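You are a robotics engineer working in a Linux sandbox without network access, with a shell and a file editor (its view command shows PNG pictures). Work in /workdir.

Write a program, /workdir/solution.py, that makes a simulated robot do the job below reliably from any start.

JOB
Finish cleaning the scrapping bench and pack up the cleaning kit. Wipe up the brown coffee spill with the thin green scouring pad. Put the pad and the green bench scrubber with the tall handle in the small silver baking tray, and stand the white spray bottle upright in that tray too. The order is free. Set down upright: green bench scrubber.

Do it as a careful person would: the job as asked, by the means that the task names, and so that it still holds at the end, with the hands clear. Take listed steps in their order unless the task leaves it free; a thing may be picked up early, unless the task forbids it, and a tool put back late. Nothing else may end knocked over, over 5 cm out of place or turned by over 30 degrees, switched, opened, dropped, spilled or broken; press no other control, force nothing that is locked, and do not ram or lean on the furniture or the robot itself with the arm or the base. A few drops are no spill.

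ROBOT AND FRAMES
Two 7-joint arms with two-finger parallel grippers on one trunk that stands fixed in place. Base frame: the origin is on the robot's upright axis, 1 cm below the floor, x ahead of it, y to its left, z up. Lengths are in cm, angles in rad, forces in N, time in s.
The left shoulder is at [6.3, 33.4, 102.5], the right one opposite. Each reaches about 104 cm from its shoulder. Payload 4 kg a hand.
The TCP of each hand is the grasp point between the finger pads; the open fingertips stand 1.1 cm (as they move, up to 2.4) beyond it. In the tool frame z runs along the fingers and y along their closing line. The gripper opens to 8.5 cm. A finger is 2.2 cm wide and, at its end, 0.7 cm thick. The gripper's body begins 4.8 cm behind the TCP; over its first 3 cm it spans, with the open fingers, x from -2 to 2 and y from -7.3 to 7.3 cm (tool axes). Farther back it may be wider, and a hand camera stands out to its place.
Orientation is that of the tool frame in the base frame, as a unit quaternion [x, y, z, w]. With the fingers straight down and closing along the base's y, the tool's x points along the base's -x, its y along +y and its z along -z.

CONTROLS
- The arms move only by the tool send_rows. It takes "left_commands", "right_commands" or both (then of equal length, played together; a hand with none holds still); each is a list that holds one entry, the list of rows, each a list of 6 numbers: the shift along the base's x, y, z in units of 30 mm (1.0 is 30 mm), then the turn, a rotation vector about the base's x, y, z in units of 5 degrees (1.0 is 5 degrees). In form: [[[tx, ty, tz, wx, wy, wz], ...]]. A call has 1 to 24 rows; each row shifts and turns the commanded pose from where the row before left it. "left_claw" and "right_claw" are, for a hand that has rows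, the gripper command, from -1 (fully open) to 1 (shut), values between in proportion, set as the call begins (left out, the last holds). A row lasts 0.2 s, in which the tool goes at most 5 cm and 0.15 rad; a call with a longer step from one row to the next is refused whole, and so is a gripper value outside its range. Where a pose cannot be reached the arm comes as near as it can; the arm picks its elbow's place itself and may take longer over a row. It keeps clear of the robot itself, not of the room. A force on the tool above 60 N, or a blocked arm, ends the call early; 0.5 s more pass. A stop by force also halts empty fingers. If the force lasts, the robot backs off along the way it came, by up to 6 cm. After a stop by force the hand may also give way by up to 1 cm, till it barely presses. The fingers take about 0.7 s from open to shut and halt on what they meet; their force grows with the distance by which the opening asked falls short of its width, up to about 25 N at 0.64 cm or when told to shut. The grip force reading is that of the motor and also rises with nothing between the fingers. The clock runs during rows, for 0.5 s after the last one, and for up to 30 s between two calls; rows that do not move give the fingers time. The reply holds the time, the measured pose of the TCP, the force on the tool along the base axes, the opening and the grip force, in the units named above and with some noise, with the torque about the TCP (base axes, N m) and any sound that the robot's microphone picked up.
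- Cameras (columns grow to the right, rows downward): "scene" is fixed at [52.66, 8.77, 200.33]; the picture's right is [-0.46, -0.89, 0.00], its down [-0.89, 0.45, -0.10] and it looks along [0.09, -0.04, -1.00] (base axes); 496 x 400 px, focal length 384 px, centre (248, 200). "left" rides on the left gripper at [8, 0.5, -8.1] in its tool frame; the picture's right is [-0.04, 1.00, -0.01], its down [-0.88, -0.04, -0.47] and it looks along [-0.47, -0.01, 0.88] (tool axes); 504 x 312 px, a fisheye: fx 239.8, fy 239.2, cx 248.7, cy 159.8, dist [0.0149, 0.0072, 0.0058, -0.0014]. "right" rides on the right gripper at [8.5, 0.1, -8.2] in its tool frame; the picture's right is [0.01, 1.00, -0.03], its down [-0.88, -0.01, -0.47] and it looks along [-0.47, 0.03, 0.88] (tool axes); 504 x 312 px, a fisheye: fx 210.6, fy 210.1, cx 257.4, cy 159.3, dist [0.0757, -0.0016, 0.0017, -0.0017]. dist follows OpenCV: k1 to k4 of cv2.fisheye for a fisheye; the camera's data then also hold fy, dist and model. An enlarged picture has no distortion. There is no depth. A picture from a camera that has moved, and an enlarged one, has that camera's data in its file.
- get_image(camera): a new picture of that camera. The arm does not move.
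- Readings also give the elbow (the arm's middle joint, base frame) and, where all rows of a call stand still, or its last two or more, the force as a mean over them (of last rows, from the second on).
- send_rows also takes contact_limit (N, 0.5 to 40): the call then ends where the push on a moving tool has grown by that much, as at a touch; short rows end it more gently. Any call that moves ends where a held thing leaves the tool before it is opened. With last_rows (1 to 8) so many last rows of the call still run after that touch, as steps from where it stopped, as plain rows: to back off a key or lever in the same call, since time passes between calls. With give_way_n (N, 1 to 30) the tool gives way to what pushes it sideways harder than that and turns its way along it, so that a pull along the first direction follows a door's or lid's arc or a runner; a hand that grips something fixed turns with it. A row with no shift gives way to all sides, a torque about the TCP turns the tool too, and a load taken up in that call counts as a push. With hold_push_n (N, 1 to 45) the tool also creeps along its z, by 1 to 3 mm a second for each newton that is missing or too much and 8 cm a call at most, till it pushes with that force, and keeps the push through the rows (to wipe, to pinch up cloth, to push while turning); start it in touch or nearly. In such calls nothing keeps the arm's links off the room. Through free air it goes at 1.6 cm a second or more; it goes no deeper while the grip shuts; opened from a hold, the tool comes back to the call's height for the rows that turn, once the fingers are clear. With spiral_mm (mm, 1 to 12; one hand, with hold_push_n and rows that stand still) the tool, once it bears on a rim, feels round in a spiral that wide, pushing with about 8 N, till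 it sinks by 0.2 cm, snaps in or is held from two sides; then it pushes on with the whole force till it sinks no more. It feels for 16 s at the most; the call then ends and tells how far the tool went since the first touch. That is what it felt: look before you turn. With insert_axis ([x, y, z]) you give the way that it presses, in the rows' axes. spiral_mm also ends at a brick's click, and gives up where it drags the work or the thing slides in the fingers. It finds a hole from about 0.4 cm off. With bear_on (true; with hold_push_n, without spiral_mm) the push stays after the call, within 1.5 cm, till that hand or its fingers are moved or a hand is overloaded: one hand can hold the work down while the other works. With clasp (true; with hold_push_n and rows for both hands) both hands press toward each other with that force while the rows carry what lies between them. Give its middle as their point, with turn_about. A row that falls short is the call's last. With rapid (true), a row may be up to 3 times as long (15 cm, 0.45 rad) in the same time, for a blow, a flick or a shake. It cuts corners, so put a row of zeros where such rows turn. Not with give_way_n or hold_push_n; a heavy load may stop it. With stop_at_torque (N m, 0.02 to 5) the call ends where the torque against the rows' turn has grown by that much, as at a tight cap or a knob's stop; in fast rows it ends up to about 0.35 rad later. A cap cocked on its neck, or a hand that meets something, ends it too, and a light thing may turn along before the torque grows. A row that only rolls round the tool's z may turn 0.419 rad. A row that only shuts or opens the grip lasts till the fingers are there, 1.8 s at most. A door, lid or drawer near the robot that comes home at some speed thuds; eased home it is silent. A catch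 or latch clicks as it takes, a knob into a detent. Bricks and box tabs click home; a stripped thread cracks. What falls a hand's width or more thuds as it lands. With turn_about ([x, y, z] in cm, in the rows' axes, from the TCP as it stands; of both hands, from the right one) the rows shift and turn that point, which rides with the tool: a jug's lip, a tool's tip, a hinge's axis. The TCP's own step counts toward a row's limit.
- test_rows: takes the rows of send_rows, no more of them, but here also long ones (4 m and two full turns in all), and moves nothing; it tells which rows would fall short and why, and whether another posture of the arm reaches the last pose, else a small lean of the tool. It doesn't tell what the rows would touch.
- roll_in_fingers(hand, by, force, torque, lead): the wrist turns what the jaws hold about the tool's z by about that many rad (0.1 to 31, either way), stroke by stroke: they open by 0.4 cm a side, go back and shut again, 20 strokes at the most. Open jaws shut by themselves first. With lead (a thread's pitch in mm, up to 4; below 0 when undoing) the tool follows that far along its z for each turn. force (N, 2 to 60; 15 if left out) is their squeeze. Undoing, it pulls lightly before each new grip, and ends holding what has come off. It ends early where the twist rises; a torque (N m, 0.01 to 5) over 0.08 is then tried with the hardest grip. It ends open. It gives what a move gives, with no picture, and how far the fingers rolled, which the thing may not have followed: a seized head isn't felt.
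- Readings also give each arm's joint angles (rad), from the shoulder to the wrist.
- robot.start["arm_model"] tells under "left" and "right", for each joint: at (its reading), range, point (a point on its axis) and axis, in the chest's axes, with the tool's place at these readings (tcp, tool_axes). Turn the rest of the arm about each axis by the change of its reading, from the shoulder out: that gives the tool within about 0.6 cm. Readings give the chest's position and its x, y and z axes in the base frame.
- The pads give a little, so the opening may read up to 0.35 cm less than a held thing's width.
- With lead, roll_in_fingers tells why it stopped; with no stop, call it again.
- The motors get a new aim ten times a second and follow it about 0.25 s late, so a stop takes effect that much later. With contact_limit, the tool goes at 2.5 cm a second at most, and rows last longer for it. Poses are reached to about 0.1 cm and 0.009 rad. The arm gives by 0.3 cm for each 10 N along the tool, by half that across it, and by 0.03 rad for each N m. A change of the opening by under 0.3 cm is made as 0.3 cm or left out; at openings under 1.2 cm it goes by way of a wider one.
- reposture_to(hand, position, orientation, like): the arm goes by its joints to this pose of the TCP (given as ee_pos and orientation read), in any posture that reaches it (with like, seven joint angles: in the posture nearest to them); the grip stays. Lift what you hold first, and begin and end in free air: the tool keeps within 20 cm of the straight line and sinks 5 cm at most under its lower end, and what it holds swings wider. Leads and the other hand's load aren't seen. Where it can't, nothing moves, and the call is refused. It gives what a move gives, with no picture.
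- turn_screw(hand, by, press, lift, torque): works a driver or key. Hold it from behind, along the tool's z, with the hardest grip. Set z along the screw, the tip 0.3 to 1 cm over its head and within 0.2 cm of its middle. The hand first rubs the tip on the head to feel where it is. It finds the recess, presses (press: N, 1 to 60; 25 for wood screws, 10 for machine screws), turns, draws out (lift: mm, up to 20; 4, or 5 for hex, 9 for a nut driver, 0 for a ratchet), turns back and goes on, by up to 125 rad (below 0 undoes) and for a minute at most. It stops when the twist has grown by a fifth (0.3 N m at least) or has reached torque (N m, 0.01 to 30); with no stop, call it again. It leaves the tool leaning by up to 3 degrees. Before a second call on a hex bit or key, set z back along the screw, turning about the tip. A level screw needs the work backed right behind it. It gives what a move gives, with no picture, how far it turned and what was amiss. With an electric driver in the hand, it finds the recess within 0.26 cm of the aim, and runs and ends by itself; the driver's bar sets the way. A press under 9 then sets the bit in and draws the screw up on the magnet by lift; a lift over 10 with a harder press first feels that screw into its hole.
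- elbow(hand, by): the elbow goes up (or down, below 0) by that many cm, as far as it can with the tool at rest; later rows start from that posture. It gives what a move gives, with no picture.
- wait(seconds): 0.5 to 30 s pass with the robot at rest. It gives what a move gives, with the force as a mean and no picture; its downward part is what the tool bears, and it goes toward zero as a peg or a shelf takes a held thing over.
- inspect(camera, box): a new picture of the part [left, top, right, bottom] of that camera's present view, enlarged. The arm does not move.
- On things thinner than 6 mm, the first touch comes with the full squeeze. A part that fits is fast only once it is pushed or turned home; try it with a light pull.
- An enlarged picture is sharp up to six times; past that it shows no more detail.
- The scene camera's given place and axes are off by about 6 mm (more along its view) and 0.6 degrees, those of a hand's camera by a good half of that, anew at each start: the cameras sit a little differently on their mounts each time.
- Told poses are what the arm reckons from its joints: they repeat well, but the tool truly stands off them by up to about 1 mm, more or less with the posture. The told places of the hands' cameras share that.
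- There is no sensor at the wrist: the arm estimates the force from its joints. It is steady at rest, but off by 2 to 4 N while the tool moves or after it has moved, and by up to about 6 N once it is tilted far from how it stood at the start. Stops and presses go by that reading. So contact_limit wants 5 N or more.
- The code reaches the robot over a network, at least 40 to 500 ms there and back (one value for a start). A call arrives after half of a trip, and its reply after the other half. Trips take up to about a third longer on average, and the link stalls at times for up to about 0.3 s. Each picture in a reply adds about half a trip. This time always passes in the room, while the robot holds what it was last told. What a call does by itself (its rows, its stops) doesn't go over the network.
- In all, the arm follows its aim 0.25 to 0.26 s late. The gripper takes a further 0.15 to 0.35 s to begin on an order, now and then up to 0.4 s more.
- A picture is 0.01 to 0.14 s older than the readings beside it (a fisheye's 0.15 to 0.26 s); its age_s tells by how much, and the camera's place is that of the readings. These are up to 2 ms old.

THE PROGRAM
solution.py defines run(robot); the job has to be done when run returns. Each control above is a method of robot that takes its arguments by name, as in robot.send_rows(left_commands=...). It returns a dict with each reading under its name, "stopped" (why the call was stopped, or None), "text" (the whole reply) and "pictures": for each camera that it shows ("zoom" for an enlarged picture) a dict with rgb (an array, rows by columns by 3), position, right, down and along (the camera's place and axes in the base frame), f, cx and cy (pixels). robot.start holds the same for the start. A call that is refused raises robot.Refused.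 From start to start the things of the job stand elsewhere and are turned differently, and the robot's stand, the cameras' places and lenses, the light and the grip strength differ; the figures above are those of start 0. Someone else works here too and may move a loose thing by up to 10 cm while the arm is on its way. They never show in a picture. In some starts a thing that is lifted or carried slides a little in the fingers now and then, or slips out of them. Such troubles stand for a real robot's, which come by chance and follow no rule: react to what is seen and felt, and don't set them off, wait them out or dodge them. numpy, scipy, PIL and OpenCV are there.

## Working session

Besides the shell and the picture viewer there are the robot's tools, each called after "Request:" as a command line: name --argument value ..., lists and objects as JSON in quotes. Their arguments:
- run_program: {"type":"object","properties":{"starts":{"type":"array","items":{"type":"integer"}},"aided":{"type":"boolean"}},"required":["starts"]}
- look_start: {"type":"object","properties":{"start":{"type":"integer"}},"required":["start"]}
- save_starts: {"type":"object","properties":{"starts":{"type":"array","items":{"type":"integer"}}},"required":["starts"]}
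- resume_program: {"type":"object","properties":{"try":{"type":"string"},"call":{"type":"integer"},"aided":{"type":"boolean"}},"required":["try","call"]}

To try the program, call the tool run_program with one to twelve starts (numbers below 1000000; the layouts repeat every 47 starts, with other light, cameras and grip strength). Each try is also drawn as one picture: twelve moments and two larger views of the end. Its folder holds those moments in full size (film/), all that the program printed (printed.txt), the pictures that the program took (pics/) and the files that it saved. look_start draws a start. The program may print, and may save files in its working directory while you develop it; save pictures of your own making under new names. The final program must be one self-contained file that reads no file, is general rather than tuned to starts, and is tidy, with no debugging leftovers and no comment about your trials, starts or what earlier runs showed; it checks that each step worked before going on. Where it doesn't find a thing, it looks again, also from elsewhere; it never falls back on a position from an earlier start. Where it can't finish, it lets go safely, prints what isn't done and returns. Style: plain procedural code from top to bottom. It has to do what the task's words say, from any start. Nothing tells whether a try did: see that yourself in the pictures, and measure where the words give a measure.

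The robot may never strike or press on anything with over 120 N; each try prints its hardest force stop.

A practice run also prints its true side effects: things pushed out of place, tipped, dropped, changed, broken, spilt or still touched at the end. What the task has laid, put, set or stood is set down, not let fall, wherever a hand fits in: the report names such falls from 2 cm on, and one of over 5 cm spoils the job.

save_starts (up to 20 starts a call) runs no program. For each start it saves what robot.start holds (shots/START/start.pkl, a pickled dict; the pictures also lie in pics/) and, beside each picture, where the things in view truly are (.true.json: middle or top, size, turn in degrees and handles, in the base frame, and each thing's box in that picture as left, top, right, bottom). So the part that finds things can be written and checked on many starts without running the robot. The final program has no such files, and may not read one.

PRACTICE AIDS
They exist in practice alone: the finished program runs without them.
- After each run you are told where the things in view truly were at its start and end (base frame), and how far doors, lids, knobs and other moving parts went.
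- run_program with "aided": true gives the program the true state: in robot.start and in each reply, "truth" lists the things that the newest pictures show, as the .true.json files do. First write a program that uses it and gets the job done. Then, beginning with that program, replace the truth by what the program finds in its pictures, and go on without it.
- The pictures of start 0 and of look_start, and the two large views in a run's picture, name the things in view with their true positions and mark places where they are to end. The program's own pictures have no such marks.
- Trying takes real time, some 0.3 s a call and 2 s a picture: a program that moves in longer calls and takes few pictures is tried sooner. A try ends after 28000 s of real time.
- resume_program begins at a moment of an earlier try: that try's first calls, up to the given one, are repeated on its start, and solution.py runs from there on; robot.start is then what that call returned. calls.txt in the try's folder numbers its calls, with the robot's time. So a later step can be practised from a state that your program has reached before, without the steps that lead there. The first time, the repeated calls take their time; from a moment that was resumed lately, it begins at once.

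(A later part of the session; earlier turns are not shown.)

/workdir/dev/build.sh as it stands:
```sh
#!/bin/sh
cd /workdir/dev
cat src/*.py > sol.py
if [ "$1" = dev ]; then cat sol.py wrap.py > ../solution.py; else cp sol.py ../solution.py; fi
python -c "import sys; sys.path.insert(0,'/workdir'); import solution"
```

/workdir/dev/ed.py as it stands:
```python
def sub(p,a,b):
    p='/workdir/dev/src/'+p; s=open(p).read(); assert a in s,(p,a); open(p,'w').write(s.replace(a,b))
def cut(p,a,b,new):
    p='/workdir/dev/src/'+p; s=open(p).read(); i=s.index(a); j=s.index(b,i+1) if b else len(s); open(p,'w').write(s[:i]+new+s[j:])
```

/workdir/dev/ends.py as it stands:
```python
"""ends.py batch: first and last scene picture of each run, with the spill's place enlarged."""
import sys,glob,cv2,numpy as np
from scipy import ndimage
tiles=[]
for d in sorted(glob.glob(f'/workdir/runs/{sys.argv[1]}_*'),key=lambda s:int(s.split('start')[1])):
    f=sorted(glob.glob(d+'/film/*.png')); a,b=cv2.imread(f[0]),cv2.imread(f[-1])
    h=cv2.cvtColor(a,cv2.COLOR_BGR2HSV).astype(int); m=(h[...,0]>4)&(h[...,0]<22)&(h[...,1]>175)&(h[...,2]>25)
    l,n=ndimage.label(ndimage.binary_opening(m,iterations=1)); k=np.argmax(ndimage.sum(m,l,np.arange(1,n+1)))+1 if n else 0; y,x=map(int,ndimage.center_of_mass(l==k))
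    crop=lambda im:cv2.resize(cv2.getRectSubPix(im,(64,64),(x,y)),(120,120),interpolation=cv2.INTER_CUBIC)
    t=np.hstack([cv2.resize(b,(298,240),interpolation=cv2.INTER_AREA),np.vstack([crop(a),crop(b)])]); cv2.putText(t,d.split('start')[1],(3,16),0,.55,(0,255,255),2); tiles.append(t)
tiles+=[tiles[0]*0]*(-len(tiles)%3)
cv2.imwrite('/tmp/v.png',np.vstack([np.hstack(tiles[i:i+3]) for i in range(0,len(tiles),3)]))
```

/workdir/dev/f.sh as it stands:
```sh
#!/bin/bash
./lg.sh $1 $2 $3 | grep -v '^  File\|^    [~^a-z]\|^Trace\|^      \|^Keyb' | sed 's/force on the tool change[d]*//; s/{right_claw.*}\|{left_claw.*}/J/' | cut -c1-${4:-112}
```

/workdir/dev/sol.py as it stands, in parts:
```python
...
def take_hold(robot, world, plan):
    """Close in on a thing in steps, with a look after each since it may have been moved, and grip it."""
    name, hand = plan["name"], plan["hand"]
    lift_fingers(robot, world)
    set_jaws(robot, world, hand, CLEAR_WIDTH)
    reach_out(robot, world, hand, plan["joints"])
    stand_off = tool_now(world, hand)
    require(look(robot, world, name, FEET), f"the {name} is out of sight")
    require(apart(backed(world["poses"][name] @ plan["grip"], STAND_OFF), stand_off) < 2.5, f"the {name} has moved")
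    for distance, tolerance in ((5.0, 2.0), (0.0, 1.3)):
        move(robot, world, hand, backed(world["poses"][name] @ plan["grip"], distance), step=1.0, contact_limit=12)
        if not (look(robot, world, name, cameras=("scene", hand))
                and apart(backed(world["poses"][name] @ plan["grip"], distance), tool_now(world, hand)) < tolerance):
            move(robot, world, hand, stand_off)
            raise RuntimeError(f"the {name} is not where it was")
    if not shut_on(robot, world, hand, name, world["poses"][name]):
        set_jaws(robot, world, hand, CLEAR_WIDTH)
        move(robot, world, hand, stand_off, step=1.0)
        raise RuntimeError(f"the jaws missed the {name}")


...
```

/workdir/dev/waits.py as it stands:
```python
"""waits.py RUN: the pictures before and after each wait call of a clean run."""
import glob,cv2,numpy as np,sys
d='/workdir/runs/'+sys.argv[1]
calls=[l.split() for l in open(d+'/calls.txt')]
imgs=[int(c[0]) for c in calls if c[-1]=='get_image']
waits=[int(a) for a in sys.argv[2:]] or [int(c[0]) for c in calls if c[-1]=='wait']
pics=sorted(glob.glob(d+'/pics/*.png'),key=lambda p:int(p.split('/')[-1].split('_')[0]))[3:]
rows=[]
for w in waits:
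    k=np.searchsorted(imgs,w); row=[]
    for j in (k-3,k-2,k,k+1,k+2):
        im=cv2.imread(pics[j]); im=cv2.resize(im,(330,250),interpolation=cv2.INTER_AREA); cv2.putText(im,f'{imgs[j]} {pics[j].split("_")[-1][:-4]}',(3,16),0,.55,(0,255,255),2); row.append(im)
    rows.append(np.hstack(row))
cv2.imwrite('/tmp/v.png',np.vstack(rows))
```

```bash
cd /workdir/dev; ./f.sh 054_start9408 92 175; echo; ./f.sh 054_start9405 140 225
```

```text
92 MOVED pad [-2.9 0.7 -4.6] 9
92 send r 15 [60.1 10.5 96.1] F[0 0 1] w3.99
93 MOVED pad [-0.1 0.0 -1.1] 0
93 send r 4 [58.6 10.7 96.6] F[0 1 1] w3.99
94 send r 7 [57.6 10.9 102.6] F[2 1 0] w3.99
95 repo r 56 -4 120 
96 repo r 56 -15 122 
97 repo r 44 -37 125 
98 send r 1 [43.8 -36.9 124.8] F[-1 -2 -1] w6.00 J
98 survey
    #15 pad m0.74 [65.9 9.3 -11.6] err [0.1 0.1 0.0] yaw 0.4 
102 take_hold
103 repo r 83 -44 111 
    #16 bottle m0.50 [94.1 -36.8 -157.4] err [0.3 0.2 0.1] yaw -0.4 
107 send r 8 [89.6 -39.4 111.3] F[-0 -2 -1] w6.00 {cl: 12}
    #17 bottle m0.49 [94.0 -36.7 -154.7] err [0.2 0.2 0.1] yaw 2.3 
110 send r 5 [93.7 -36.9 111.3] F[-1 -3 -1] w6.00 {cl: 12}
    #18 bottle m0.40 [93.1 -37.2 -148.5] err [-0.7 -0.3 0.1] yaw 8.5 
113 send r 7 [82.8 -43.6 111.3] F[0 -1 0] w6.00
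113 PRINT Trouble: the bottle is not where it was
114 repo r 44 -37 125 
114 survey
    #19 pad m0.75 [65.9 9.3 -11.6] err [0.1 0.1 0.0] yaw 0.4 
117 take_hold
118 repo r 83 -44 111 
    #20 bottle m0.51 [94.1 -36.8 -157.1] err [0.3 0.2 0.1] yaw -0.1 
122 send r 9 [89.7 -39.4 111.3] F[-1 -2 -0] w6.00 {cl: 12}
    #21 bottle m0.50 [94.0 -36.8 -156.0] err [0.2 0.2 0.1] yaw 1.0 
125 send r 5 [93.8 -36.9 111.4] F[-1 -2 0] w6.00 {cl: 12}
    #22 bottle m0.38 [93.2 -37.1 -149.9] err [-0.6 -0.2 0.1] yaw 7.1 
128 send r 7 [82.8 -43.7 111.5] F[-1 -3 0] w6.00
128 PRINT Trouble: the bottle is not where it was
129 repo r 44 -37 125 
129 survey
    #23 pad m0.75 [65.9 9.3 -11.6] err [0.1 0.1 0.1] yaw 0.4 
132 take_hold
133 repo r 83 -44 111 
    #24 bottle m0.51 [94.1 -36.8 -157.0] err [0.3 0.2 0.1] yaw -0.0 
137 send r 9 [89.6 -39.5 111.4] F[-1 -4 -1] w6.00 {cl: 12}
    #25 bottle m0.50 [94.1 -36.8 -155.9] err [0.2 0.2 0.1] yaw 1.1 
140 send r 5 [93.9 -36.9 111.2] F[-2 -2 -0] w6.00 {cl: 12}
    #26 bottle m0.40 [93.2 -37.2 -148.8] err [-0.7 -0.2 0.1] yaw 8.2 
143 send r 7 [82.7 -43.5 111.5] F[1 -3 0] w6.00
143 PRINT Trouble: the bottle is not where it was
144 repo r 44 -37 125 
144 survey
    #27 pad m0.76 [66.0 9.3 -11.6] err [0.2 0.1 0.0] yaw 0.4 
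147 take_hold
148 repo r 83 -44 114 
    #28 bottle m0.52 [94.1 -36.8 -156.0] err [0.3 0.2 0.1] yaw 1.0 
152 send r 8 [89.7 -39.5 112.3] F[-1 -2 -1] w6.00 {cl: 12}
    #29 bottle m0.56 [93.9 -36.8 -156.8] err [0.1 0.1 0.1] yaw 0.2 
155 send r 5 [93.7 -37.0 111.3] F[1 -1 -1] w6.00 {cl: 12}
    #30 bottle m0.44 [93.7 -37.0 -155.0] err [-0.1 -0.1 0.1] yaw 2.0 
158 send r 1 [93.7 -37.0 111.4] F[0 -2 -1] w3.00 J
159 send r 2 [93.8 -37.0 111.4] F[0 -2 -9] w3.00 in[-5.6 0.0 1.5] z13.4 tilt1
160 send r 11 [88.6 -36.7 112.4] F[0 -2 -10] w3.00 in[-5.6 0.0 1.5] z14.4 tilt0
    #31 bottle m0.49 [89.1 -36.2 -155.6] err [0.0 0.1 0.1] yaw 1.4 lean 1.4/0
164 send r 5 [88.8 -36.9 115.8] F[-2 -2 -9] w3.00 in[-5.6 0.0 1.5] z17.9 tilt1
164 set_down
    #32 bottle m0.49 [89.1 -36.1 -154.4] err [-0.1 0.3 0.1] yaw 2.6 lean 1.8/1
168 send r 12 [77.1 -20.8 115.8] F[1 -0 -8] w3.00 in[-5.6 0.0 1.5] z17.8 tilt2
    #33 bottle m0.53 [77.2 -20.8 -163.6] err [-0.0 0.1 0.1] yaw 1.4 lean 0.4/2
172 send r 9 [73.1 -12.9 115.9] F[-1 -1 -8] w3.00 in[-5.6 0.0 1.5] z17.9 tilt1
    #34 bottle m0.61 [73.2 -12.7 -174.7] err [-0.0 0.2 0.1] yaw 2.3 lean 0.2/2

140 send l 9 [47.3 17.7 106.3] F[-1 -2 4] w3.75
144 send l 5 [45.9 23.0 107.2] F[-3 -1 1] w3.75
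    #26 scrubber m0.67 [49.6 8.9 -76.1] err [-0.0 0.0 0.0] yaw -0.1 lean 0.2/0
148 repo l 61 49 117 
149 repo l 48 75 135 
150 repo l 43 72 113 
151 repo l 50 33 128 
152 send l 1 [49.6 33.1 127.8] F[-3 0 4] w6.03 J
152 survey
    #27 pad m0.73 [64.2 8.8 15.0] err [0.1 0.1 -0.1] yaw 0.0 
155 take_hold
156 repo r 60 -18 120 
157 repo r 61 -9 127 
158 repo r 69 -27 110 
    #28 bottle m0.68 [76.3 -38.7 30.7] err [0.1 0.1 0.0] yaw -0.3 
162 send r 9 [73.2 -33.6 109.8] F[-2 4 -1] w6.00 {cl: 12}
    #29 bottle m0.70 [76.2 -38.6 31.3] err [0.1 0.2 0.0] yaw 0.3 
165 send r 5 [75.7 -37.8 109.8] F[-1 3 -2] w6.00 {cl: 12}
    #30 bottle m0.69 [76.3 -38.7 29.8] err [0.1 0.2 0.0] yaw -1.2 
168 send r 1 [75.7 -37.8 109.8] F[-2 3 -2] w3.60 J
169 send r 7 [75.8 -37.9 114.2] F[0 3 -9] w3.12 in[-5.3 0.3 1.1] z17.4 tilt0
169 set_down
    #31 bottle m0.68 [76.4 -38.6 30.5] err [0.0 0.2 0.2] yaw 0.5 lean 0.3/0
173 send r 10 [73.2 -26.8 114.5] F[-2 3 -10] w3.12 in[-5.2 0.4 1.1] z17.8 tilt0
    #32 bottle m0.70 [74.1 -27.2 62.8] err [-0.0 0.2 0.1] yaw 0.8 
177 send r 11 [70.1 -13.5 114.5] F[-1 5 -9] w3.12 in[-5.2 0.4 1.0] z17.8 tilt0
    #33 bottle m0.72 [71.2 -13.4 101.5] err [0.0 0.1 0.0] yaw -0.5 lean 0.4/0
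180 PRINT Trouble: there is no way to carry the bottle
180 set_down
    #34 bottle m0.71 [71.2 -13.4 101.4] err [0.0 0.1 0.0] yaw -0.6 lean 0.4/0
183 PRINT Trouble: there is no way to carry the bottle
183 set_down
    #35 bottle m0.72 [71.2 -13.4 101.6] err [0.0 0.1 0.0] yaw -0.4 lean 0.4/0
187 send r 6 [71.3 -15.7 114.8] F[-2 5 -8] w3.12 in[-5.3 0.4 1.0] z18.0 tilt1
    #36 bottle m0.71 [72.3 -15.1 113.8] err [0.0 0.1 0.1] yaw -0.2 lean 0.4/1
191 send r 1 [71.3 -15.7 114.6] F[1 3 -8] w3.12 in[-5.3 0.4 0.9] z17.8 tilt0
192 send r 5 [71.3 -15.8 111.6] F[-2 5 -7] w3.12 in[-5.3 0.3 1.0] z14.8 tilt0
193 send r 10 [71.2 -15.8 110.3] F[-0 3 -3] w3.12 {cl: 5} STOP9  in[-5.3 0.4 0.9] z13.5 tilt0
193 let_go
194 send r 1 [71.2 -15.7 110.2] F[-1 4 1] w4.71 J
195 send r 1 [71.2 -15.8 110.4] F[-0 5 1] w4.71 {cl: 5}
196 send r 9 [67.2 -17.8 110.2] F[-2 5 -1] w4.71
200 send r 5 [62.1 -20.1 110.3] F[-3 4 0] w4.71
    #38 bottle m0.72 [72.1 -15.3 113.2] err [-0.0 0.2 0.1] yaw -0.8 lean 0.4/0
204 repo r 49 -36 123 
205 send r 1 [49.4 -35.5 123.4] F[-1 4 1] w6.00 J
205 survey
    #39 pad m0.73 [64.2 8.8 14.9] err [0.1 0.1 -0.1] yaw -0.1 
208 take_hold
209 repo r 47 2 121 
210 repo r 48 10 133 
211 repo r 59 -12 110 
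    #40 bottle m0.68 [72.2 -15.3 112.8] err [0.0 0.2 0.1] yaw -1.2 
215 send r 9 [66.5 -13.8 109.9] F[-3 5 -0] w6.00 {cl: 12}
    #41 bottle m0.70 [72.2 -15.3 113.3] err [0.0 0.2 0.0] yaw -0.7 
218 send r 5 [71.3 -15.0 109.8] F[-1 5 -3] w6.00 {cl: 12}
    #42 bottle m0.70 [72.2 -15.3 113.7] err [0.0 0.2 0.0] yaw -0.3 
221 send r 1 [71.3 -15.0 109.8] F[-2 4 -2] w3.45 J
222 send r 7 [71.3 -14.9 114.2] F[-2 3 -10] w3.45 in[-4.8 0.3 1.3] z17.9 tilt1
222 set_down
    #43 bottle m0.66 [72.4 -15.0 113.6] err [-0.1 0.2 0.1] yaw -0.4 lean 0.6/1
```

```bash
cd /workdir/dev && python - <<'E'
from ed import *
sub('62_carry.py','''    for distance, tolerance in ((5.0, 2.0), (0.0, 1.3)):
''','''    leeway = 0.6 * np.clip(world["troubles"] - 1, 0, 2)
    for distance, tolerance in ((5.0, 2.0 + leeway), (0.0, 1.3 + leeway)):
''')
E
./build.sh && awk 'length>120' sol.py; cmp sol.py ../solution.py && echo clean
```

```text
clean
```

Request:
run_program --starts '[9402,9406,9410,9414,9418,9422,9426,9430,9434,9438,9442,9446]'

```text
start 9402: the program ran to its end; ended at 462 s after 248 calls; force stops 0; side effects: none; picture: runs/055_start9402/film.png
truly, at the start (base frame, cm): scouring pad middle [80.4, 4.0, 93.3], turned -27.0 degrees; baking tray middle [62.3, 27.5, 93.8], turned 82.0 degrees; bench scrubber middle [92.8, 32.4, 103.0], turned 111.0 degrees; sanitiser bottle middle [89.2, -22.2, 106.3], turned 157.0 degrees
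truly, at the end (base frame, cm): scouring pad middle [59.2, 33.8, 93.6], turned 82.0 degrees; baking tray middle [62.3, 27.5, 93.8], turned 82.0 degrees; bench scrubber middle [61.2, 19.5, 103.4], turned 173.0 degrees; sanitiser bottle middle [68.9, 32.9, 106.7], turned 82.0 degrees; sanitiser bottle trigger middle [68.3, 29.2, 115.7], turned to -0.0 degrees (shut 0.0, open 20.0)
truly, parts that move: sanitiser bottle trigger turns from 0 (shut) to 20 (open) degrees: -0 at the start, -0 to -0 on the way, -0 at the end; mug cupboard right door turns from 0 (shut) to 105 (open) degrees: 0 at the start, 0 to 0 on the way, 0 at the end; cloth cupboard right door turns from 0 (shut) to 105 (open) degrees: 0 at the start, 0 to 0 on the way, 0 at the end; cloth cupboard left door turns from 0 (shut) to 105 (open) degrees: 0 at the start, 0 to 0 on the way, 0 at the end
Done: the spill is wiped up and the kit stands in the tray.

start 9406: the program ran to its end; ended at 526 s after 293 calls; force stops 0; side effects: none; picture: runs/055_start9406/film.png
truly, at the start (base frame, cm): scouring pad middle [81.3, -21.3, 92.0], turned -103.0 degrees; baking tray middle [56.8, 26.1, 92.6], turned -81.0 degrees; bench scrubber middle [76.0, 26.4, 101.7], turned 94.0 degrees; sanitiser bottle middle [93.5, -15.2, 105.1], turned 126.0 degrees
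truly, at the end (base frame, cm): scouring pad middle [51.8, 31.2, 92.4], turned 98.0 degrees; baking tray middle [56.8, 26.1, 92.6], turned -81.0 degrees; bench scrubber middle [57.8, 18.3, 102.1], turned -170.0 degrees; sanitiser bottle middle [61.3, 32.8, 105.5], turned 98.0 degrees; sanitiser bottle trigger middle [61.7, 29.2, 114.5], turned to -0.0 degrees (shut 0.0, open 20.0)
truly, parts that move: sanitiser bottle trigger turns from 0 (shut) to 20 (open) degrees: -0 at the start, -0 to -0 on the way, -0 at the end
Trouble: the left arm was stopped on its way
Done: the spill is wiped up and the kit stands in the tray.

start 9410: the program ran to its end; ended at 454 s after 266 calls; force stops 0; side effects: none; picture: runs/055_start9410/film.png
truly, at the start (base frame, cm): scouring pad middle [76.2, -22.0, 92.0], turned 13.0 degrees; baking tray middle [63.5, 27.1, 92.5], turned 25.0 degrees; bench scrubber middle [84.5, -1.7, 101.7], turned 97.0 degrees; sanitiser bottle middle [98.1, -31.4, 105.0], turned -58.0 degrees
truly, at the end (base frame, cm): scouring pad middle [67.0, 33.7, 92.4], turned 27.0 degrees; baking tray middle [63.6, 27.1, 92.5], turned 25.0 degrees; bench scrubber middle [56.6, 24.0, 102.1], turned 114.0 degrees; sanitiser bottle middle [71.8, 24.8, 105.4], turned -155.0 degrees; sanitiser bottle trigger middle [75.2, 26.3, 114.4], turned to -0.0 degrees (shut 0.0, open 20.0)
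truly, parts that move: sanitiser bottle trigger turns from 0 (shut) to 20 (open) degrees: -0 at the start, -0 to -0 on the way, -0 at the end
Done: the spill is wiped up and the kit stands in the tray.

start 9414: the program ran to its end; ended at 435 s after 200 calls; force stops 0; side effects: none; picture: runs/055_start9414/film.png
truly, at the start (base frame, cm): scouring pad middle [85.4, -11.2, 92.3], turned 136.0 degrees; baking tray middle [59.6, 13.1, 92.8], turned -94.0 degrees; bench scrubber middle [86.1, -29.0, 102.0], turned 26.0 degrees; sanitiser bottle middle [89.7, 20.4, 105.3], turned 45.0 degrees
truly, at the end (base frame, cm): scouring pad middle [55.9, 18.9, 92.7], turned -94.0 degrees; baking tray middle [59.6, 13.1, 92.8], turned -94.0 degrees; bench scrubber middle [59.0, 4.7, 102.4], turned -3.0 degrees; sanitiser bottle middle [65.7, 19.0, 105.7], turned 86.0 degrees; sanitiser bottle trigger middle [65.5, 15.3, 114.7], turned to -0.0 degrees (shut 0.0, open 20.0)
truly, parts that move: sanitiser bottle trigger turns from 0 (shut) to 20 (open) degrees: -0 at the start, -0 to -0 on the way, -0 at the end; mug cupboard left door turns from 0 (shut) to 105 (open) degrees: 0 at the start, 0 to 0 on the way, 0 at the end
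Done: the spill is wiped up and the kit stands in the tray.

start 9418: the program ran to its end; ended at 362 s after 191 calls; force stops 0; side effects: none; picture: runs/055_start9418/film.png
truly, at the start (base frame, cm): scouring pad middle [65.2, 8.6, 91.8], turned 20.0 degrees; baking tray middle [51.2, 36.9, 92.3], turned 69.0 degrees; bench scrubber middle [90.5, -19.7, 101.5], turned 97.0 degrees; sanitiser bottle middle [80.6, 37.2, 104.8], turned -88.0 degrees
truly, at the end (base frame, cm): scouring pad middle [49.2, 43.6, 92.2], turned 68.0 degrees; baking tray middle [51.2, 36.9, 92.3], turned 69.0 degrees; bench scrubber middle [48.0, 29.0, 101.9], turned 159.0 degrees; sanitiser bottle middle [58.5, 40.9, 105.2], turned -110.0 degrees; sanitiser bottle trigger middle [59.8, 44.4, 114.2], turned to -0.0 degrees (shut 0.0, open 20.0)
truly, parts that move: sanitiser bottle trigger turns from 0 (shut) to 20 (open) degrees: -0 at the start, -0 to -0 on the way, -0 at the end; rinse tap lever turns from 0 (shut) to 60 (open) degrees: -0 at the start, -0 to -0 on the way, -0 at the end
Done: the spill is wiped up and the kit stands in the tray.

start 9422: the program ran to its end; ended at 408 s after 214 calls; force stops 0; side effects: none; picture: runs/055_start9422/film.png
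truly, at the start (base frame, cm): scouring pad middle [77.8, -23.1, 93.0], turned -112.0 degrees; baking tray middle [64.7, 22.5, 93.5], turned -99.0 degrees; bench scrubber middle [97.5, -6.8, 102.7], turned -127.0 degrees; sanitiser bottle middle [86.6, 25.3, 106.0], turned -83.0 degrees
truly, at the end (base frame, cm): scouring pad middle [61.4, 29.2, 93.3], turned 81.0 degrees; baking tray middle [64.7, 22.5, 93.5], turned -99.0 degrees; bench scrubber middle [63.4, 14.9, 103.1], turned -9.0 degrees; sanitiser bottle middle [72.0, 28.3, 106.4], turned -100.0 degrees; sanitiser bottle trigger middle [72.6, 31.9, 115.4], turned to -0.0 degrees (shut 0.0, open 20.0)
truly, parts that move: sanitiser bottle trigger turns from 0 (shut) to 20 (open) degrees: -0 at the start, -0 to -0 on the way, -0 at the end
Done: the spill is wiped up and the kit stands in the tray.

start 9426: the program ran to its end; ended at 512 s after 250 calls; force stops 0; side effects: none; picture: runs/055_start9426/film.png
truly, at the start (base frame, cm): scouring pad middle [89.1, 18.4, 91.8], turned -60.0 degrees; baking tray middle [62.0, 32.2, 92.4], turned 110.0 degrees; bench scrubber middle [85.2, 44.2, 101.5], turned 38.0 degrees; sanitiser bottle middle [97.0, -28.9, 104.9], turned -178.0 degrees
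truly, at the end (base frame, cm): scouring pad middle [60.1, 25.6, 92.2], turned -70.0 degrees; baking tray middle [62.0, 32.2, 92.4], turned 110.0 degrees; bench scrubber middle [59.0, 40.0, 101.9], turned 20.0 degrees; sanitiser bottle middle [69.6, 28.3, 105.3], turned -69.0 degrees; sanitiser bottle trigger middle [68.2, 31.7, 114.3], turned to -0.0 degrees (shut 0.0, open 20.0)
truly, parts that move: rinse tap lever turns from 0 (shut) to 60 (open) degrees: -0 at the start, -0 to -0 on the way, -0 at the end; sanitiser bottle trigger turns from 0 (shut) to 20 (open) degrees: -0 at the start, -0 to -0 on the way, -0 at the end
Done: the spill is wiped up and the kit stands in the tray.

start 9430: the program ran to its end; ended at 457 s after 205 calls; force stops 0; side effects: none; picture: runs/055_start9430/film.png
truly, at the start (base frame, cm): scouring pad middle [71.8, -10.6, 93.0], turned 6.0 degrees; baking tray middle [57.3, 16.7, 93.6], turned -97.0 degrees; bench scrubber middle [75.4, 41.7, 102.7], turned -36.0 degrees; sanitiser bottle middle [93.0, -34.9, 106.1], turned -54.0 degrees
truly, at the end (base frame, cm): scouring pad middle [53.9, 23.0, 93.4], turned 83.0 degrees; baking tray middle [57.3, 16.7, 93.6], turned -97.0 degrees; bench scrubber middle [56.4, 9.1, 103.1], turned -7.0 degrees; sanitiser bottle middle [63.6, 22.5, 106.5], turned 83.0 degrees; sanitiser bottle trigger middle [63.2, 18.8, 115.5], turned to -0.0 degrees (shut 0.0, open 20.0)
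truly, parts that move: sanitiser bottle trigger turns from 0 (shut) to 20 (open) degrees: -0 at the start, -0 to -0 on the way, -0 at the end
Done: the spill is wiped up and the kit stands in the tray.

start 9434: the program ran to its end; ended at 451 s after 227 calls; force stops 0; side effects: none; picture: runs/055_start9434/film.png
truly, at the start (base frame, cm): scouring pad middle [71.7, -19.1, 92.3], turned -81.0 degrees; baking tray middle [61.8, 23.3, 92.8], turned 101.0 degrees; bench scrubber middle [87.0, 12.4, 102.0], turned 101.0 degrees; sanitiser bottle middle [94.8, -39.6, 105.3], turned 89.0 degrees
truly, at the end (base frame, cm): scouring pad middle [58.8, 17.2, 92.7], turned -80.0 degrees; baking tray middle [61.8, 23.3, 92.8], turned 101.0 degrees; bench scrubber middle [60.4, 31.8, 102.4], turned -170.0 degrees; sanitiser bottle middle [68.6, 18.1, 105.7], turned 101.0 degrees; sanitiser bottle trigger middle [69.3, 14.5, 114.7], turned to -0.0 degrees (shut 0.0, open 20.0)
truly, parts that move: sanitiser bottle trigger turns from 0 (shut) to 20 (open) degrees: -0 at the start, -0 to -0 on the way, -0 at the end; rinse tap lever turns from 0 (shut) to 60 (open) degrees: -0 at the start, -0 to -0 on the way, -0 at the end
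Done: the spill is wiped up and the kit stands in the tray.

start 9438: the program ran to its end; ended at 378 s after 203 calls; force stops 0; side effects: none; picture: runs/055_start9438/film.png
truly, at the start (base frame, cm): scouring pad middle [79.3, -19.0, 93.3], turned 128.0 degrees; baking tray middle [59.6, 26.1, 93.8], turned 117.0 degrees; bench scrubber middle [86.1, 16.3, 103.0], turned 167.0 degrees; sanitiser bottle middle [70.9, -37.0, 106.3], turned 51.0 degrees; sanitiser bottle trigger middle [68.6, -39.8, 115.3], turned to -0.0 degrees (shut 0.0, open 20.0)
truly, at the end (base frame, cm): scouring pad middle [58.9, 18.7, 93.7], turned 118.0 degrees; baking tray middle [59.6, 26.1, 93.8], turned 117.0 degrees; bench scrubber middle [56.0, 33.2, 103.4], turned -153.0 degrees; sanitiser bottle middle [67.1, 21.5, 106.7], turned 109.0 degrees; sanitiser bottle trigger middle [68.3, 18.1, 115.7], turned to -0.0 degrees (shut 0.0, open 20.0); mug middle [82.6, -26.4, 152.5], turned -162.0 degrees
truly, parts that move: sanitiser bottle trigger turns from 0 (shut) to 20 (open) degrees: -0 at the start, -0 to -0 on the way, -0 at the end
Done: the spill is wiped up and the kit stands in the tray.

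start 9442: the program ran to its end; ended at 356 s after 187 calls; force stops 0; side effects: none; picture: runs/055_start9442/film.png
truly, at the start (base frame, cm): scouring pad middle [79.3, -19.0, 93.0], turned -54.0 degrees; baking tray middle [65.7, 7.8, 93.5], turned 159.0 degrees; bench scrubber middle [77.7, 30.6, 102.7], turned -63.0 degrees; sanitiser bottle middle [85.5, -49.8, 106.0], turned -41.0 degrees
truly, at the end (base frame, cm): scouring pad middle [72.6, 9.7, 93.4], turned -21.0 degrees; baking tray middle [65.7, 7.7, 93.5], turned 159.0 degrees; bench scrubber middle [58.4, 10.4, 103.1], turned -111.0 degrees; sanitiser bottle middle [69.4, 0.5, 106.4], turned -21.0 degrees; sanitiser bottle trigger middle [66.0, 1.9, 115.5], turned to -0.0 degrees (shut 0.0, open 20.0)
truly, parts that move: sanitiser bottle trigger turns from 0 (shut) to 20 (open) degrees: -0 at the start, -0 to -0 on the way, -0 at the end; rinse tap lever turns from 0 (shut) to 60 (open) degrees: -0 at the start, -0 to -0 on the way, -0 at the end
Done: the spill is wiped up and the kit stands in the tray.

start 9446: the program ran to its end; ended at 458 s after 230 calls; force stops 0; side effects: none; picture: runs/055_start9446/film.png
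truly, at the start (base frame, cm): scouring pad middle [94.7, 4.9, 92.9], turned -57.0 degrees; baking tray middle [55.6, 27.2, 93.5], turned 105.0 degrees; bench scrubber middle [87.3, 36.6, 102.6], turned 47.0 degrees; sanitiser bottle middle [97.5, -29.6, 106.0], turned 99.0 degrees
truly, at the end (base frame, cm): scouring pad middle [53.1, 20.8, 93.3], turned -76.0 degrees; baking tray middle [55.6, 27.2, 93.5], turned 105.0 degrees; bench scrubber middle [53.5, 35.4, 103.0], turned 14.0 degrees; sanitiser bottle middle [62.8, 22.2, 106.4], turned 105.0 degrees; sanitiser bottle trigger middle [63.8, 18.7, 115.4], turned to -0.0 degrees (shut 0.0, open 20.0)
truly, parts that move: sanitiser bottle trigger turns from 0 (shut) to 20 (open) degrees: -0 at the start, -0 to -0 on the way, -0 at the end; rinse tap lever turns from 0 (shut) to 60 (open) degrees: -0 at the start, -0 to -0 on the way, -0 at the end
Done: the spill is wiped up and the kit stands in the tray.
```

```bash
cd /workdir/dev && cp sol.py final_055.py && python waits.py 055_start9406 && cp /tmp/v.png /tmp/w.png; python ends.py 055
```

```text
(no output)
```

View /tmp/v.png

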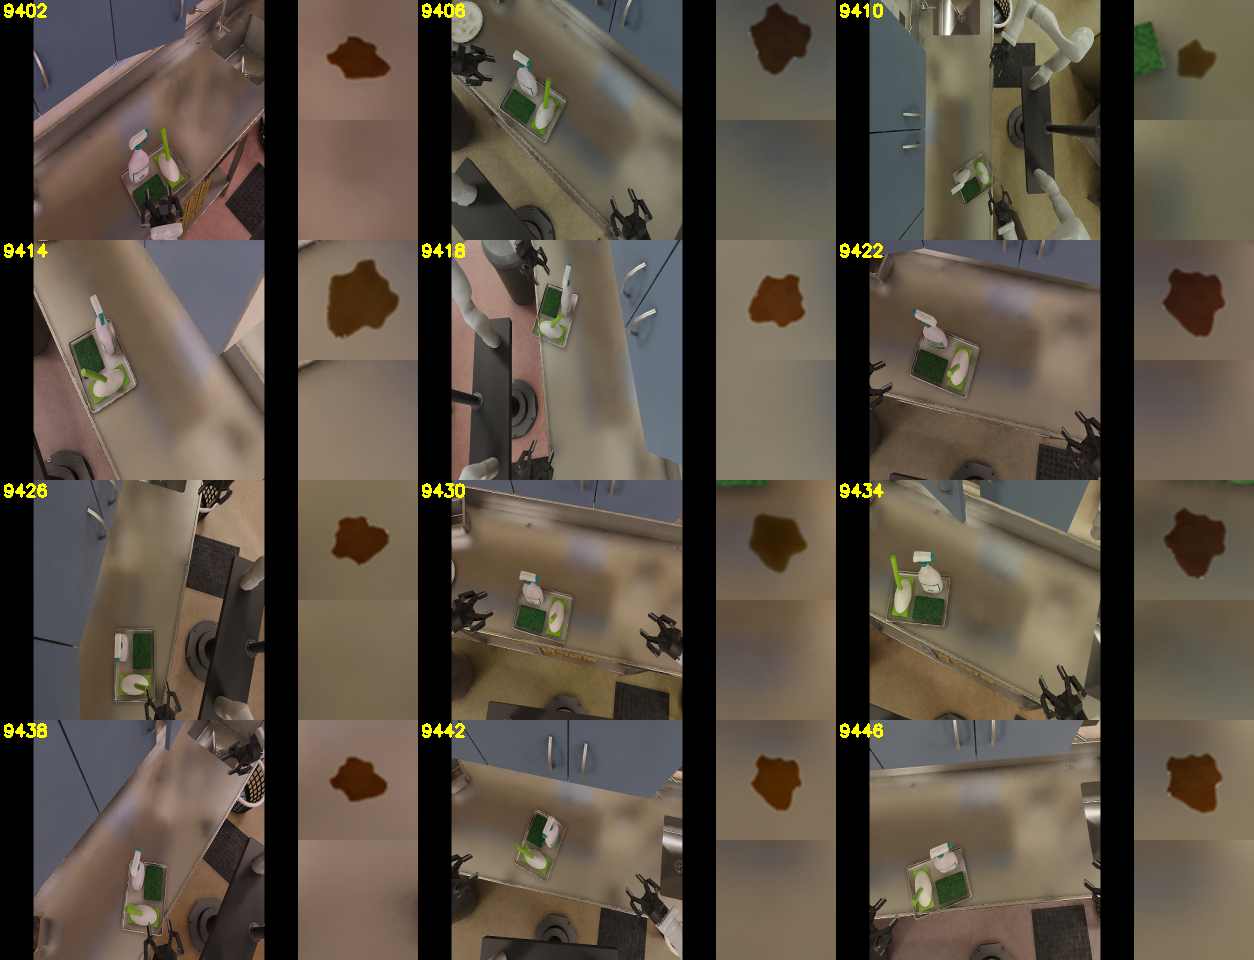

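View /tmp/w.png

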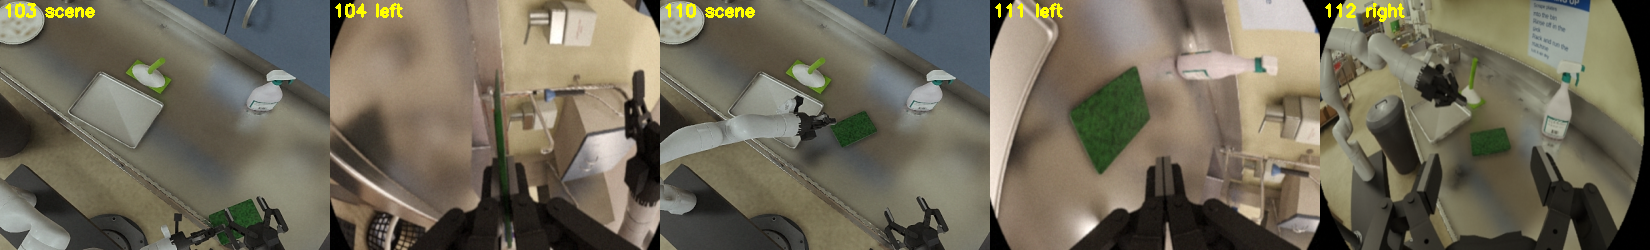

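Request:
run_program --starts '[9403,9407,9411,9415,9419,9423,9427,9431,9435,9439,9441,9443]'

```text
start 9403: the program ran to its end; ended at 465 s after 213 calls; force stops 0; side effects: none; picture: runs/056_start9403/film.png
truly, at the start (base frame, cm): scouring pad middle [49.1, -73.5, 92.1], turned -89.0 degrees; baking tray middle [63.8, -29.0, 92.6], turned 155.0 degrees; bench scrubber middle [93.1, -36.6, 101.8], turned -20.0 degrees; sanitiser bottle middle [59.6, -86.2, 105.1], turned -33.0 degrees
truly, at the end (base frame, cm): scouring pad middle [70.6, -27.4, 92.5], turned -25.0 degrees; baking tray middle [63.8, -29.0, 92.6], turned 155.0 degrees; bench scrubber middle [56.3, -25.5, 102.2], turned 65.0 degrees; sanitiser bottle middle [67.4, -37.0, 105.5], turned -24.0 degrees; sanitiser bottle trigger middle [64.0, -35.5, 114.6], turned to -0.0 degrees (shut 0.0, open 20.0)
truly, parts that move: sanitiser bottle trigger turns from 0 (shut) to 20 (open) degrees: -0 at the start, -0 to -0 on the way, -0 at the end; mug cupboard left door turns from 0 (shut) to 105 (open) degrees: 0 at the start, 0 to 0 on the way, 0 at the end
Done: the spill is wiped up and the kit stands in the tray.

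start 9407: the program ran to its end; ended at 453 s after 260 calls; force stops 0; side effects: none; picture: runs/056_start9407/film.png
truly, at the start (base frame, cm): scouring pad middle [78.2, -23.6, 93.5], turned 111.0 degrees; baking tray middle [64.5, 20.3, 94.0], turned 50.0 degrees; bench scrubber middle [93.5, 15.1, 103.2], turned 152.0 degrees; sanitiser bottle middle [89.2, -15.8, 106.5], turned 100.0 degrees
truly, at the end (base frame, cm): scouring pad middle [65.3, 28.2, 93.8], turned -130.0 degrees; baking tray middle [64.5, 20.4, 94.0], turned 50.0 degrees; bench scrubber middle [59.5, 14.5, 103.6], turned 140.0 degrees; sanitiser bottle middle [72.8, 21.4, 106.9], turned 49.0 degrees; sanitiser bottle trigger middle [70.4, 18.6, 115.9], turned to -0.0 degrees (shut 0.0, open 20.0)
truly, parts that move: sanitiser bottle trigger turns from 0 (shut) to 20 (open) degrees: -0 at the start, -0 to -0 on the way, -0 at the end
Trouble: there is no way to carry the bottle
Trouble: there is no way to carry the bottle
Done: the spill is wiped up and the kit stands in the tray.

start 9411: the program ran to its end; ended at 436 s after 216 calls; force stops 0; side effects: none; picture: runs/056_start9411/film.png
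truly, at the start (base frame, cm): scouring pad middle [91.1, -4.6, 91.7], turned 168.0 degrees; baking tray middle [64.2, 14.6, 92.2], turned 3.0 degrees; bench scrubber middle [88.2, 16.8, 101.4], turned -82.0 degrees; sanitiser bottle middle [80.1, -15.6, 104.7], turned 16.0 degrees; sanitiser bottle trigger middle [76.6, -16.6, 113.7], turned to -0.0 degrees (shut 0.0, open 20.0)
truly, at the end (base frame, cm): scouring pad middle [70.0, 10.7, 92.1], turned -177.0 degrees; baking tray middle [64.2, 14.6, 92.2], turned 3.0 degrees; bench scrubber middle [67.3, 20.2, 101.8], turned 3.0 degrees; sanitiser bottle middle [54.8, 11.7, 105.1], turned 91.0 degrees; sanitiser bottle trigger middle [54.9, 8.0, 114.1], turned to -0.0 degrees (shut 0.0, open 20.0)
truly, parts that move: sanitiser bottle trigger turns from 0 (shut) to 20 (open) degrees: -0 at the start, -0 to -0 on the way, -0 at the end
Done: the spill is wiped up and the kit stands in the tray.

start 9415: the program ran to its end; ended at 468 s after 224 calls; force stops 0; side effects: none; picture: runs/056_start9415/film.png
truly, at the start (base frame, cm): scouring pad middle [48.0, -72.2, 93.1], turned -151.0 degrees; baking tray middle [64.2, -29.6, 93.6], turned -88.0 degrees; bench scrubber middle [67.9, -57.6, 102.8], turned -106.0 degrees; sanitiser bottle middle [68.2, -75.7, 106.1], turned -148.0 degrees
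truly, at the end (base frame, cm): scouring pad middle [60.5, -35.4, 93.4], turned 92.0 degrees; baking tray middle [64.2, -29.6, 93.6], turned -88.0 degrees; bench scrubber middle [64.1, -21.7, 103.2], turned -179.0 degrees; sanitiser bottle middle [70.2, -35.6, 106.5], turned -89.0 degrees; sanitiser bottle trigger middle [70.1, -31.9, 115.5], turned to -0.0 degrees (shut 0.0, open 20.0); mug middle [50.9, -70.4, 152.3], turned 168.0 degrees; mug middle [41.0, -78.7, 152.3], turned 154.0 degrees
truly, parts that move: sanitiser bottle trigger turns from 0 (shut) to 20 (open) degrees: -0 at the start, -0 to -0 on the way, -0 at the end; rinse tap lever turns from 0 (shut) to 60 (open) degrees: -0 at the start, -0 to -0 on the way, -0 at the end
Done: the spill is wiped up and the kit stands in the tray.

start 9419: the program ran to its end; ended at 409 s after 225 calls; force stops 0; side effects: none; picture: runs/056_start9419/film.png
truly, at the start (base frame, cm): scouring pad middle [91.2, -21.5, 92.8], turned 15.0 degrees; baking tray middle [58.5, 25.7, 93.4], turned -141.0 degrees; bench scrubber middle [85.2, 14.9, 102.5], turned -86.0 degrees; sanitiser bottle middle [85.4, -35.4, 105.9], turned 121.0 degrees
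truly, at the end (base frame, cm): scouring pad middle [60.5, 33.2, 93.2], turned 41.0 degrees; baking tray middle [58.5, 25.7, 93.4], turned -141.0 degrees; bench scrubber middle [52.4, 20.9, 102.9], turned -51.0 degrees; sanitiser bottle middle [67.0, 25.7, 106.3], turned -139.0 degrees; sanitiser bottle trigger middle [69.8, 28.1, 115.3], turned to -0.0 degrees (shut 0.0, open 20.0)
truly, parts that move: mug cupboard right door turns from 0 (shut) to 105 (open) degrees: 0 at the start, 0 to 0 on the way, 0 at the end; sanitiser bottle trigger turns from 0 (shut) to 20 (open) degrees: -0 at the start, -0 to -0 on the way, -0 at the end
Done: the spill is wiped up and the kit stands in the tray.

start 9423: the program ran to its end; ended at 484 s after 230 calls; force stops 0; side effects: none; picture: runs/056_start9423/film.png
truly, at the start (base frame, cm): scouring pad middle [54.7, -67.5, 92.5], turned 80.0 degrees; baking tray middle [65.2, -20.2, 93.1], turned 89.0 degrees; bench scrubber middle [93.1, -32.1, 102.2], turned -135.0 degrees; sanitiser bottle middle [59.5, -87.8, 105.6], turned -158.0 degrees
truly, at the end (base frame, cm): scouring pad middle [61.1, -14.4, 92.9], turned -91.0 degrees; baking tray middle [65.2, -20.2, 93.1], turned 89.0 degrees; bench scrubber middle [65.0, -28.1, 102.6], turned 179.0 degrees; sanitiser bottle middle [71.0, -13.6, 106.0], turned -90.0 degrees; sanitiser bottle trigger middle [71.0, -9.9, 115.0], turned to -0.0 degrees (shut 0.0, open 20.0)
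truly, parts that move: sanitiser bottle trigger turns from 0 (shut) to 20 (open) degrees: -0 at the start, -0 to -0 on the way, -0 at the end
Done: the spill is wiped up and the kit stands in the tray.

start 9427: the program ran to its end; ended at 353 s after 194 calls; force stops 0; side effects: none; picture: runs/056_start9427/film.png
truly, at the start (base frame, cm): scouring pad middle [86.1, -18.9, 91.6], turned 74.0 degrees; baking tray middle [63.2, 24.0, 92.1], turned 72.0 degrees; bench scrubber middle [89.3, 26.9, 101.3], turned -29.0 degrees; sanitiser bottle middle [88.5, 0.5, 104.6], turned -84.0 degrees
truly, at the end (base frame, cm): scouring pad middle [61.4, 31.4, 92.0], turned -107.0 degrees; baking tray middle [63.2, 24.1, 92.1], turned 72.0 degrees; bench scrubber middle [60.7, 16.7, 101.7], turned -19.0 degrees; sanitiser bottle middle [70.8, 28.6, 105.0], turned -108.0 degrees; sanitiser bottle trigger middle [71.9, 32.1, 114.1], turned to -0.0 degrees (shut 0.0, open 20.0)
truly, parts that move: sanitiser bottle trigger turns from 0 (shut) to 20 (open) degrees: -0 at the start, -0 to -0 on the way, -0 at the end
Done: the spill is wiped up and the kit stands in the tray.

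start 9431: the program ran to its end; ended at 443 s after 242 calls; force stops 0; side effects: none; picture: runs/056_start9431/film.png
truly, at the start (base frame, cm): scouring pad middle [91.3, 4.3, 91.7], turned 149.0 degrees; baking tray middle [63.6, 15.4, 92.2], turned -103.0 degrees; bench scrubber middle [85.3, 29.3, 101.4], turned 71.0 degrees; sanitiser bottle middle [87.1, -20.6, 104.7], turned 123.0 degrees
truly, at the end (base frame, cm): scouring pad middle [61.0, 21.9, 92.1], turned -103.0 degrees; baking tray middle [63.6, 15.4, 92.2], turned -103.0 degrees; bench scrubber middle [61.9, 8.0, 101.8], turned 167.0 degrees; sanitiser bottle middle [70.4, 20.3, 105.1], turned 76.0 degrees; sanitiser bottle trigger middle [69.5, 16.7, 114.1], turned to -0.0 degrees (shut 0.0, open 20.0)
truly, parts that move: sanitiser bottle trigger turns from 0 (shut) to 20 (open) degrees: -0 at the start, -0 to -0 on the way, -0 at the end
Done: the spill is wiped up and the kit stands in the tray.

start 9435: the program ran to its end; ended at 399 s after 233 calls; force stops 0; side effects: none; picture: runs/056_start9435/film.png
truly, at the start (base frame, cm): scouring pad middle [82.8, -16.2, 93.4], turned -171.0 degrees; baking tray middle [63.4, 21.7, 94.0], turned -104.0 degrees; bench scrubber middle [89.3, 17.7, 103.1], turned 167.0 degrees; sanitiser bottle middle [97.4, -2.2, 106.5], turned 85.0 degrees
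truly, at the end (base frame, cm): scouring pad middle [60.7, 28.6, 93.8], turned -103.0 degrees; baking tray middle [63.4, 21.7, 94.0], turned -104.0 degrees; bench scrubber middle [61.2, 14.0, 103.5], turned 166.0 degrees; sanitiser bottle middle [70.3, 26.5, 106.9], turned 74.0 degrees; sanitiser bottle trigger middle [69.3, 23.0, 115.9], turned to -0.0 degrees (shut 0.0, open 20.0)
truly, parts that move: mug cupboard left door turns from 0 (shut) to 105 (open) degrees: 0 at the start, 0 to 0 on the way, 0 at the end; sanitiser bottle trigger turns from 0 (shut) to 20 (open) degrees: -0 at the start, -0 to -0 on the way, -0 at the end
Trouble: the bottle slipped out of the fingers
Done: the spill is wiped up and the kit stands in the tray.

start 9439: the program ran to its end; ended at 374 s after 223 calls; force stops 0; side effects: none; picture: runs/056_start9439/film.png
truly, at the start (base frame, cm): scouring pad middle [81.5, -25.6, 92.5], turned -89.0 degrees; baking tray middle [60.7, 17.9, 93.1], turned -89.0 degrees; bench scrubber middle [89.1, 6.5, 102.2], turned -103.0 degrees; sanitiser bottle middle [86.6, -49.6, 105.5], turned -34.0 degrees
truly, at the end (base frame, cm): scouring pad middle [56.6, 11.8, 92.9], turned -89.0 degrees; baking tray middle [60.7, 17.9, 93.1], turned -89.0 degrees; bench scrubber middle [60.6, 25.7, 102.6], turned 1.0 degrees; sanitiser bottle middle [66.6, 11.3, 105.9], turned 91.0 degrees; sanitiser bottle trigger middle [66.6, 7.6, 115.0], turned to -0.0 degrees (shut 0.0, open 20.0)
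truly, parts that move: sanitiser bottle trigger turns from 0 (shut) to 20 (open) degrees: -0 at the start, -0 to -0 on the way, -0 at the end; mug cupboard right door turns from 0 (shut) to 105 (open) degrees: 0 at the start, 0 to 0 on the way, 0 at the end; rinse tap lever turns from 0 (shut) to 60 (open) degrees: -0 at the start, -0 to -0 on the way, -0 at the end
Done: the spill is wiped up and the kit stands in the tray.

start 9441: the program ran to its end; ended at 384 s after 224 calls; force stops 0; side effects: none; picture: runs/056_start9441/film.png
truly, at the start (base frame, cm): scouring pad middle [83.9, -13.3, 92.2], turned 61.0 degrees; baking tray middle [61.4, 18.9, 92.8], turned -58.0 degrees; bench scrubber middle [96.5, 24.8, 101.9], turned -130.0 degrees; sanitiser bottle middle [78.8, -35.3, 105.2], turned 90.0 degrees
truly, at the end (base frame, cm): scouring pad middle [60.8, 12.0, 92.6], turned 121.0 degrees; baking tray middle [61.4, 18.9, 92.8], turned -58.0 degrees; bench scrubber middle [57.0, 26.1, 102.3], turned -149.0 degrees; sanitiser bottle middle [69.9, 16.3, 105.6], turned 122.0 degrees; sanitiser bottle trigger middle [71.8, 13.2, 114.7], turned to -0.0 degrees (shut 0.0, open 20.0)
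truly, parts that move: sanitiser bottle trigger turns from 0 (shut) to 20 (open) degrees: -0 at the start, -0 to -0 on the way, -0 at the end; cloth cupboard right door turns from 0 (shut) to 105 (open) degrees: 0 at the start, 0 to 0 on the way, 0 at the end
Done: the spill is wiped up and the kit stands in the tray.

start 9443: the program ran to its end; ended at 364 s after 203 calls; force stops 0; side effects: none; picture: runs/056_start9443/film.png
truly, at the start (base frame, cm): scouring pad middle [79.2, -16.8, 91.5], turned 94.0 degrees; baking tray middle [56.2, 15.6, 92.0], turned -133.0 degrees; bench scrubber middle [93.6, 4.3, 101.2], turned -135.0 degrees; sanitiser bottle middle [72.9, 40.4, 104.5], turned 173.0 degrees; sanitiser bottle trigger middle [76.6, 39.9, 113.5], turned to -0.0 degrees (shut 0.0, open 20.0)
truly, at the end (base frame, cm): scouring pad middle [57.1, 23.0, 91.8], turned -134.0 degrees; baking tray middle [56.2, 15.6, 92.0], turned -133.0 degrees; bench scrubber middle [50.9, 10.0, 101.6], turned -44.0 degrees; sanitiser bottle middle [65.1, 17.1, 104.9], turned -132.0 degrees; sanitiser bottle trigger middle [67.5, 19.8, 113.9], turned to -0.0 degrees (shut 0.0, open 20.0)
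truly, parts that move: sanitiser bottle trigger turns from 0 (shut) to 20 (open) degrees: -0 at the start, -0 to -0 on the way, -0 at the end
Done: the spill is wiped up and the kit stands in the tray.
```

```bash
cd /workdir/dev && python waits.py 056_start9435 && cp /tmp/v.png /tmp/w.png; python ends.py 056; grep -n wait ../runs/056_start9435/calls.txt; cmp sol.py ../solution.py && cmp ../solution.py ../runs/056_start9435/solution.py && echo same
```

```text
118:118 244.2 s wait
same
```

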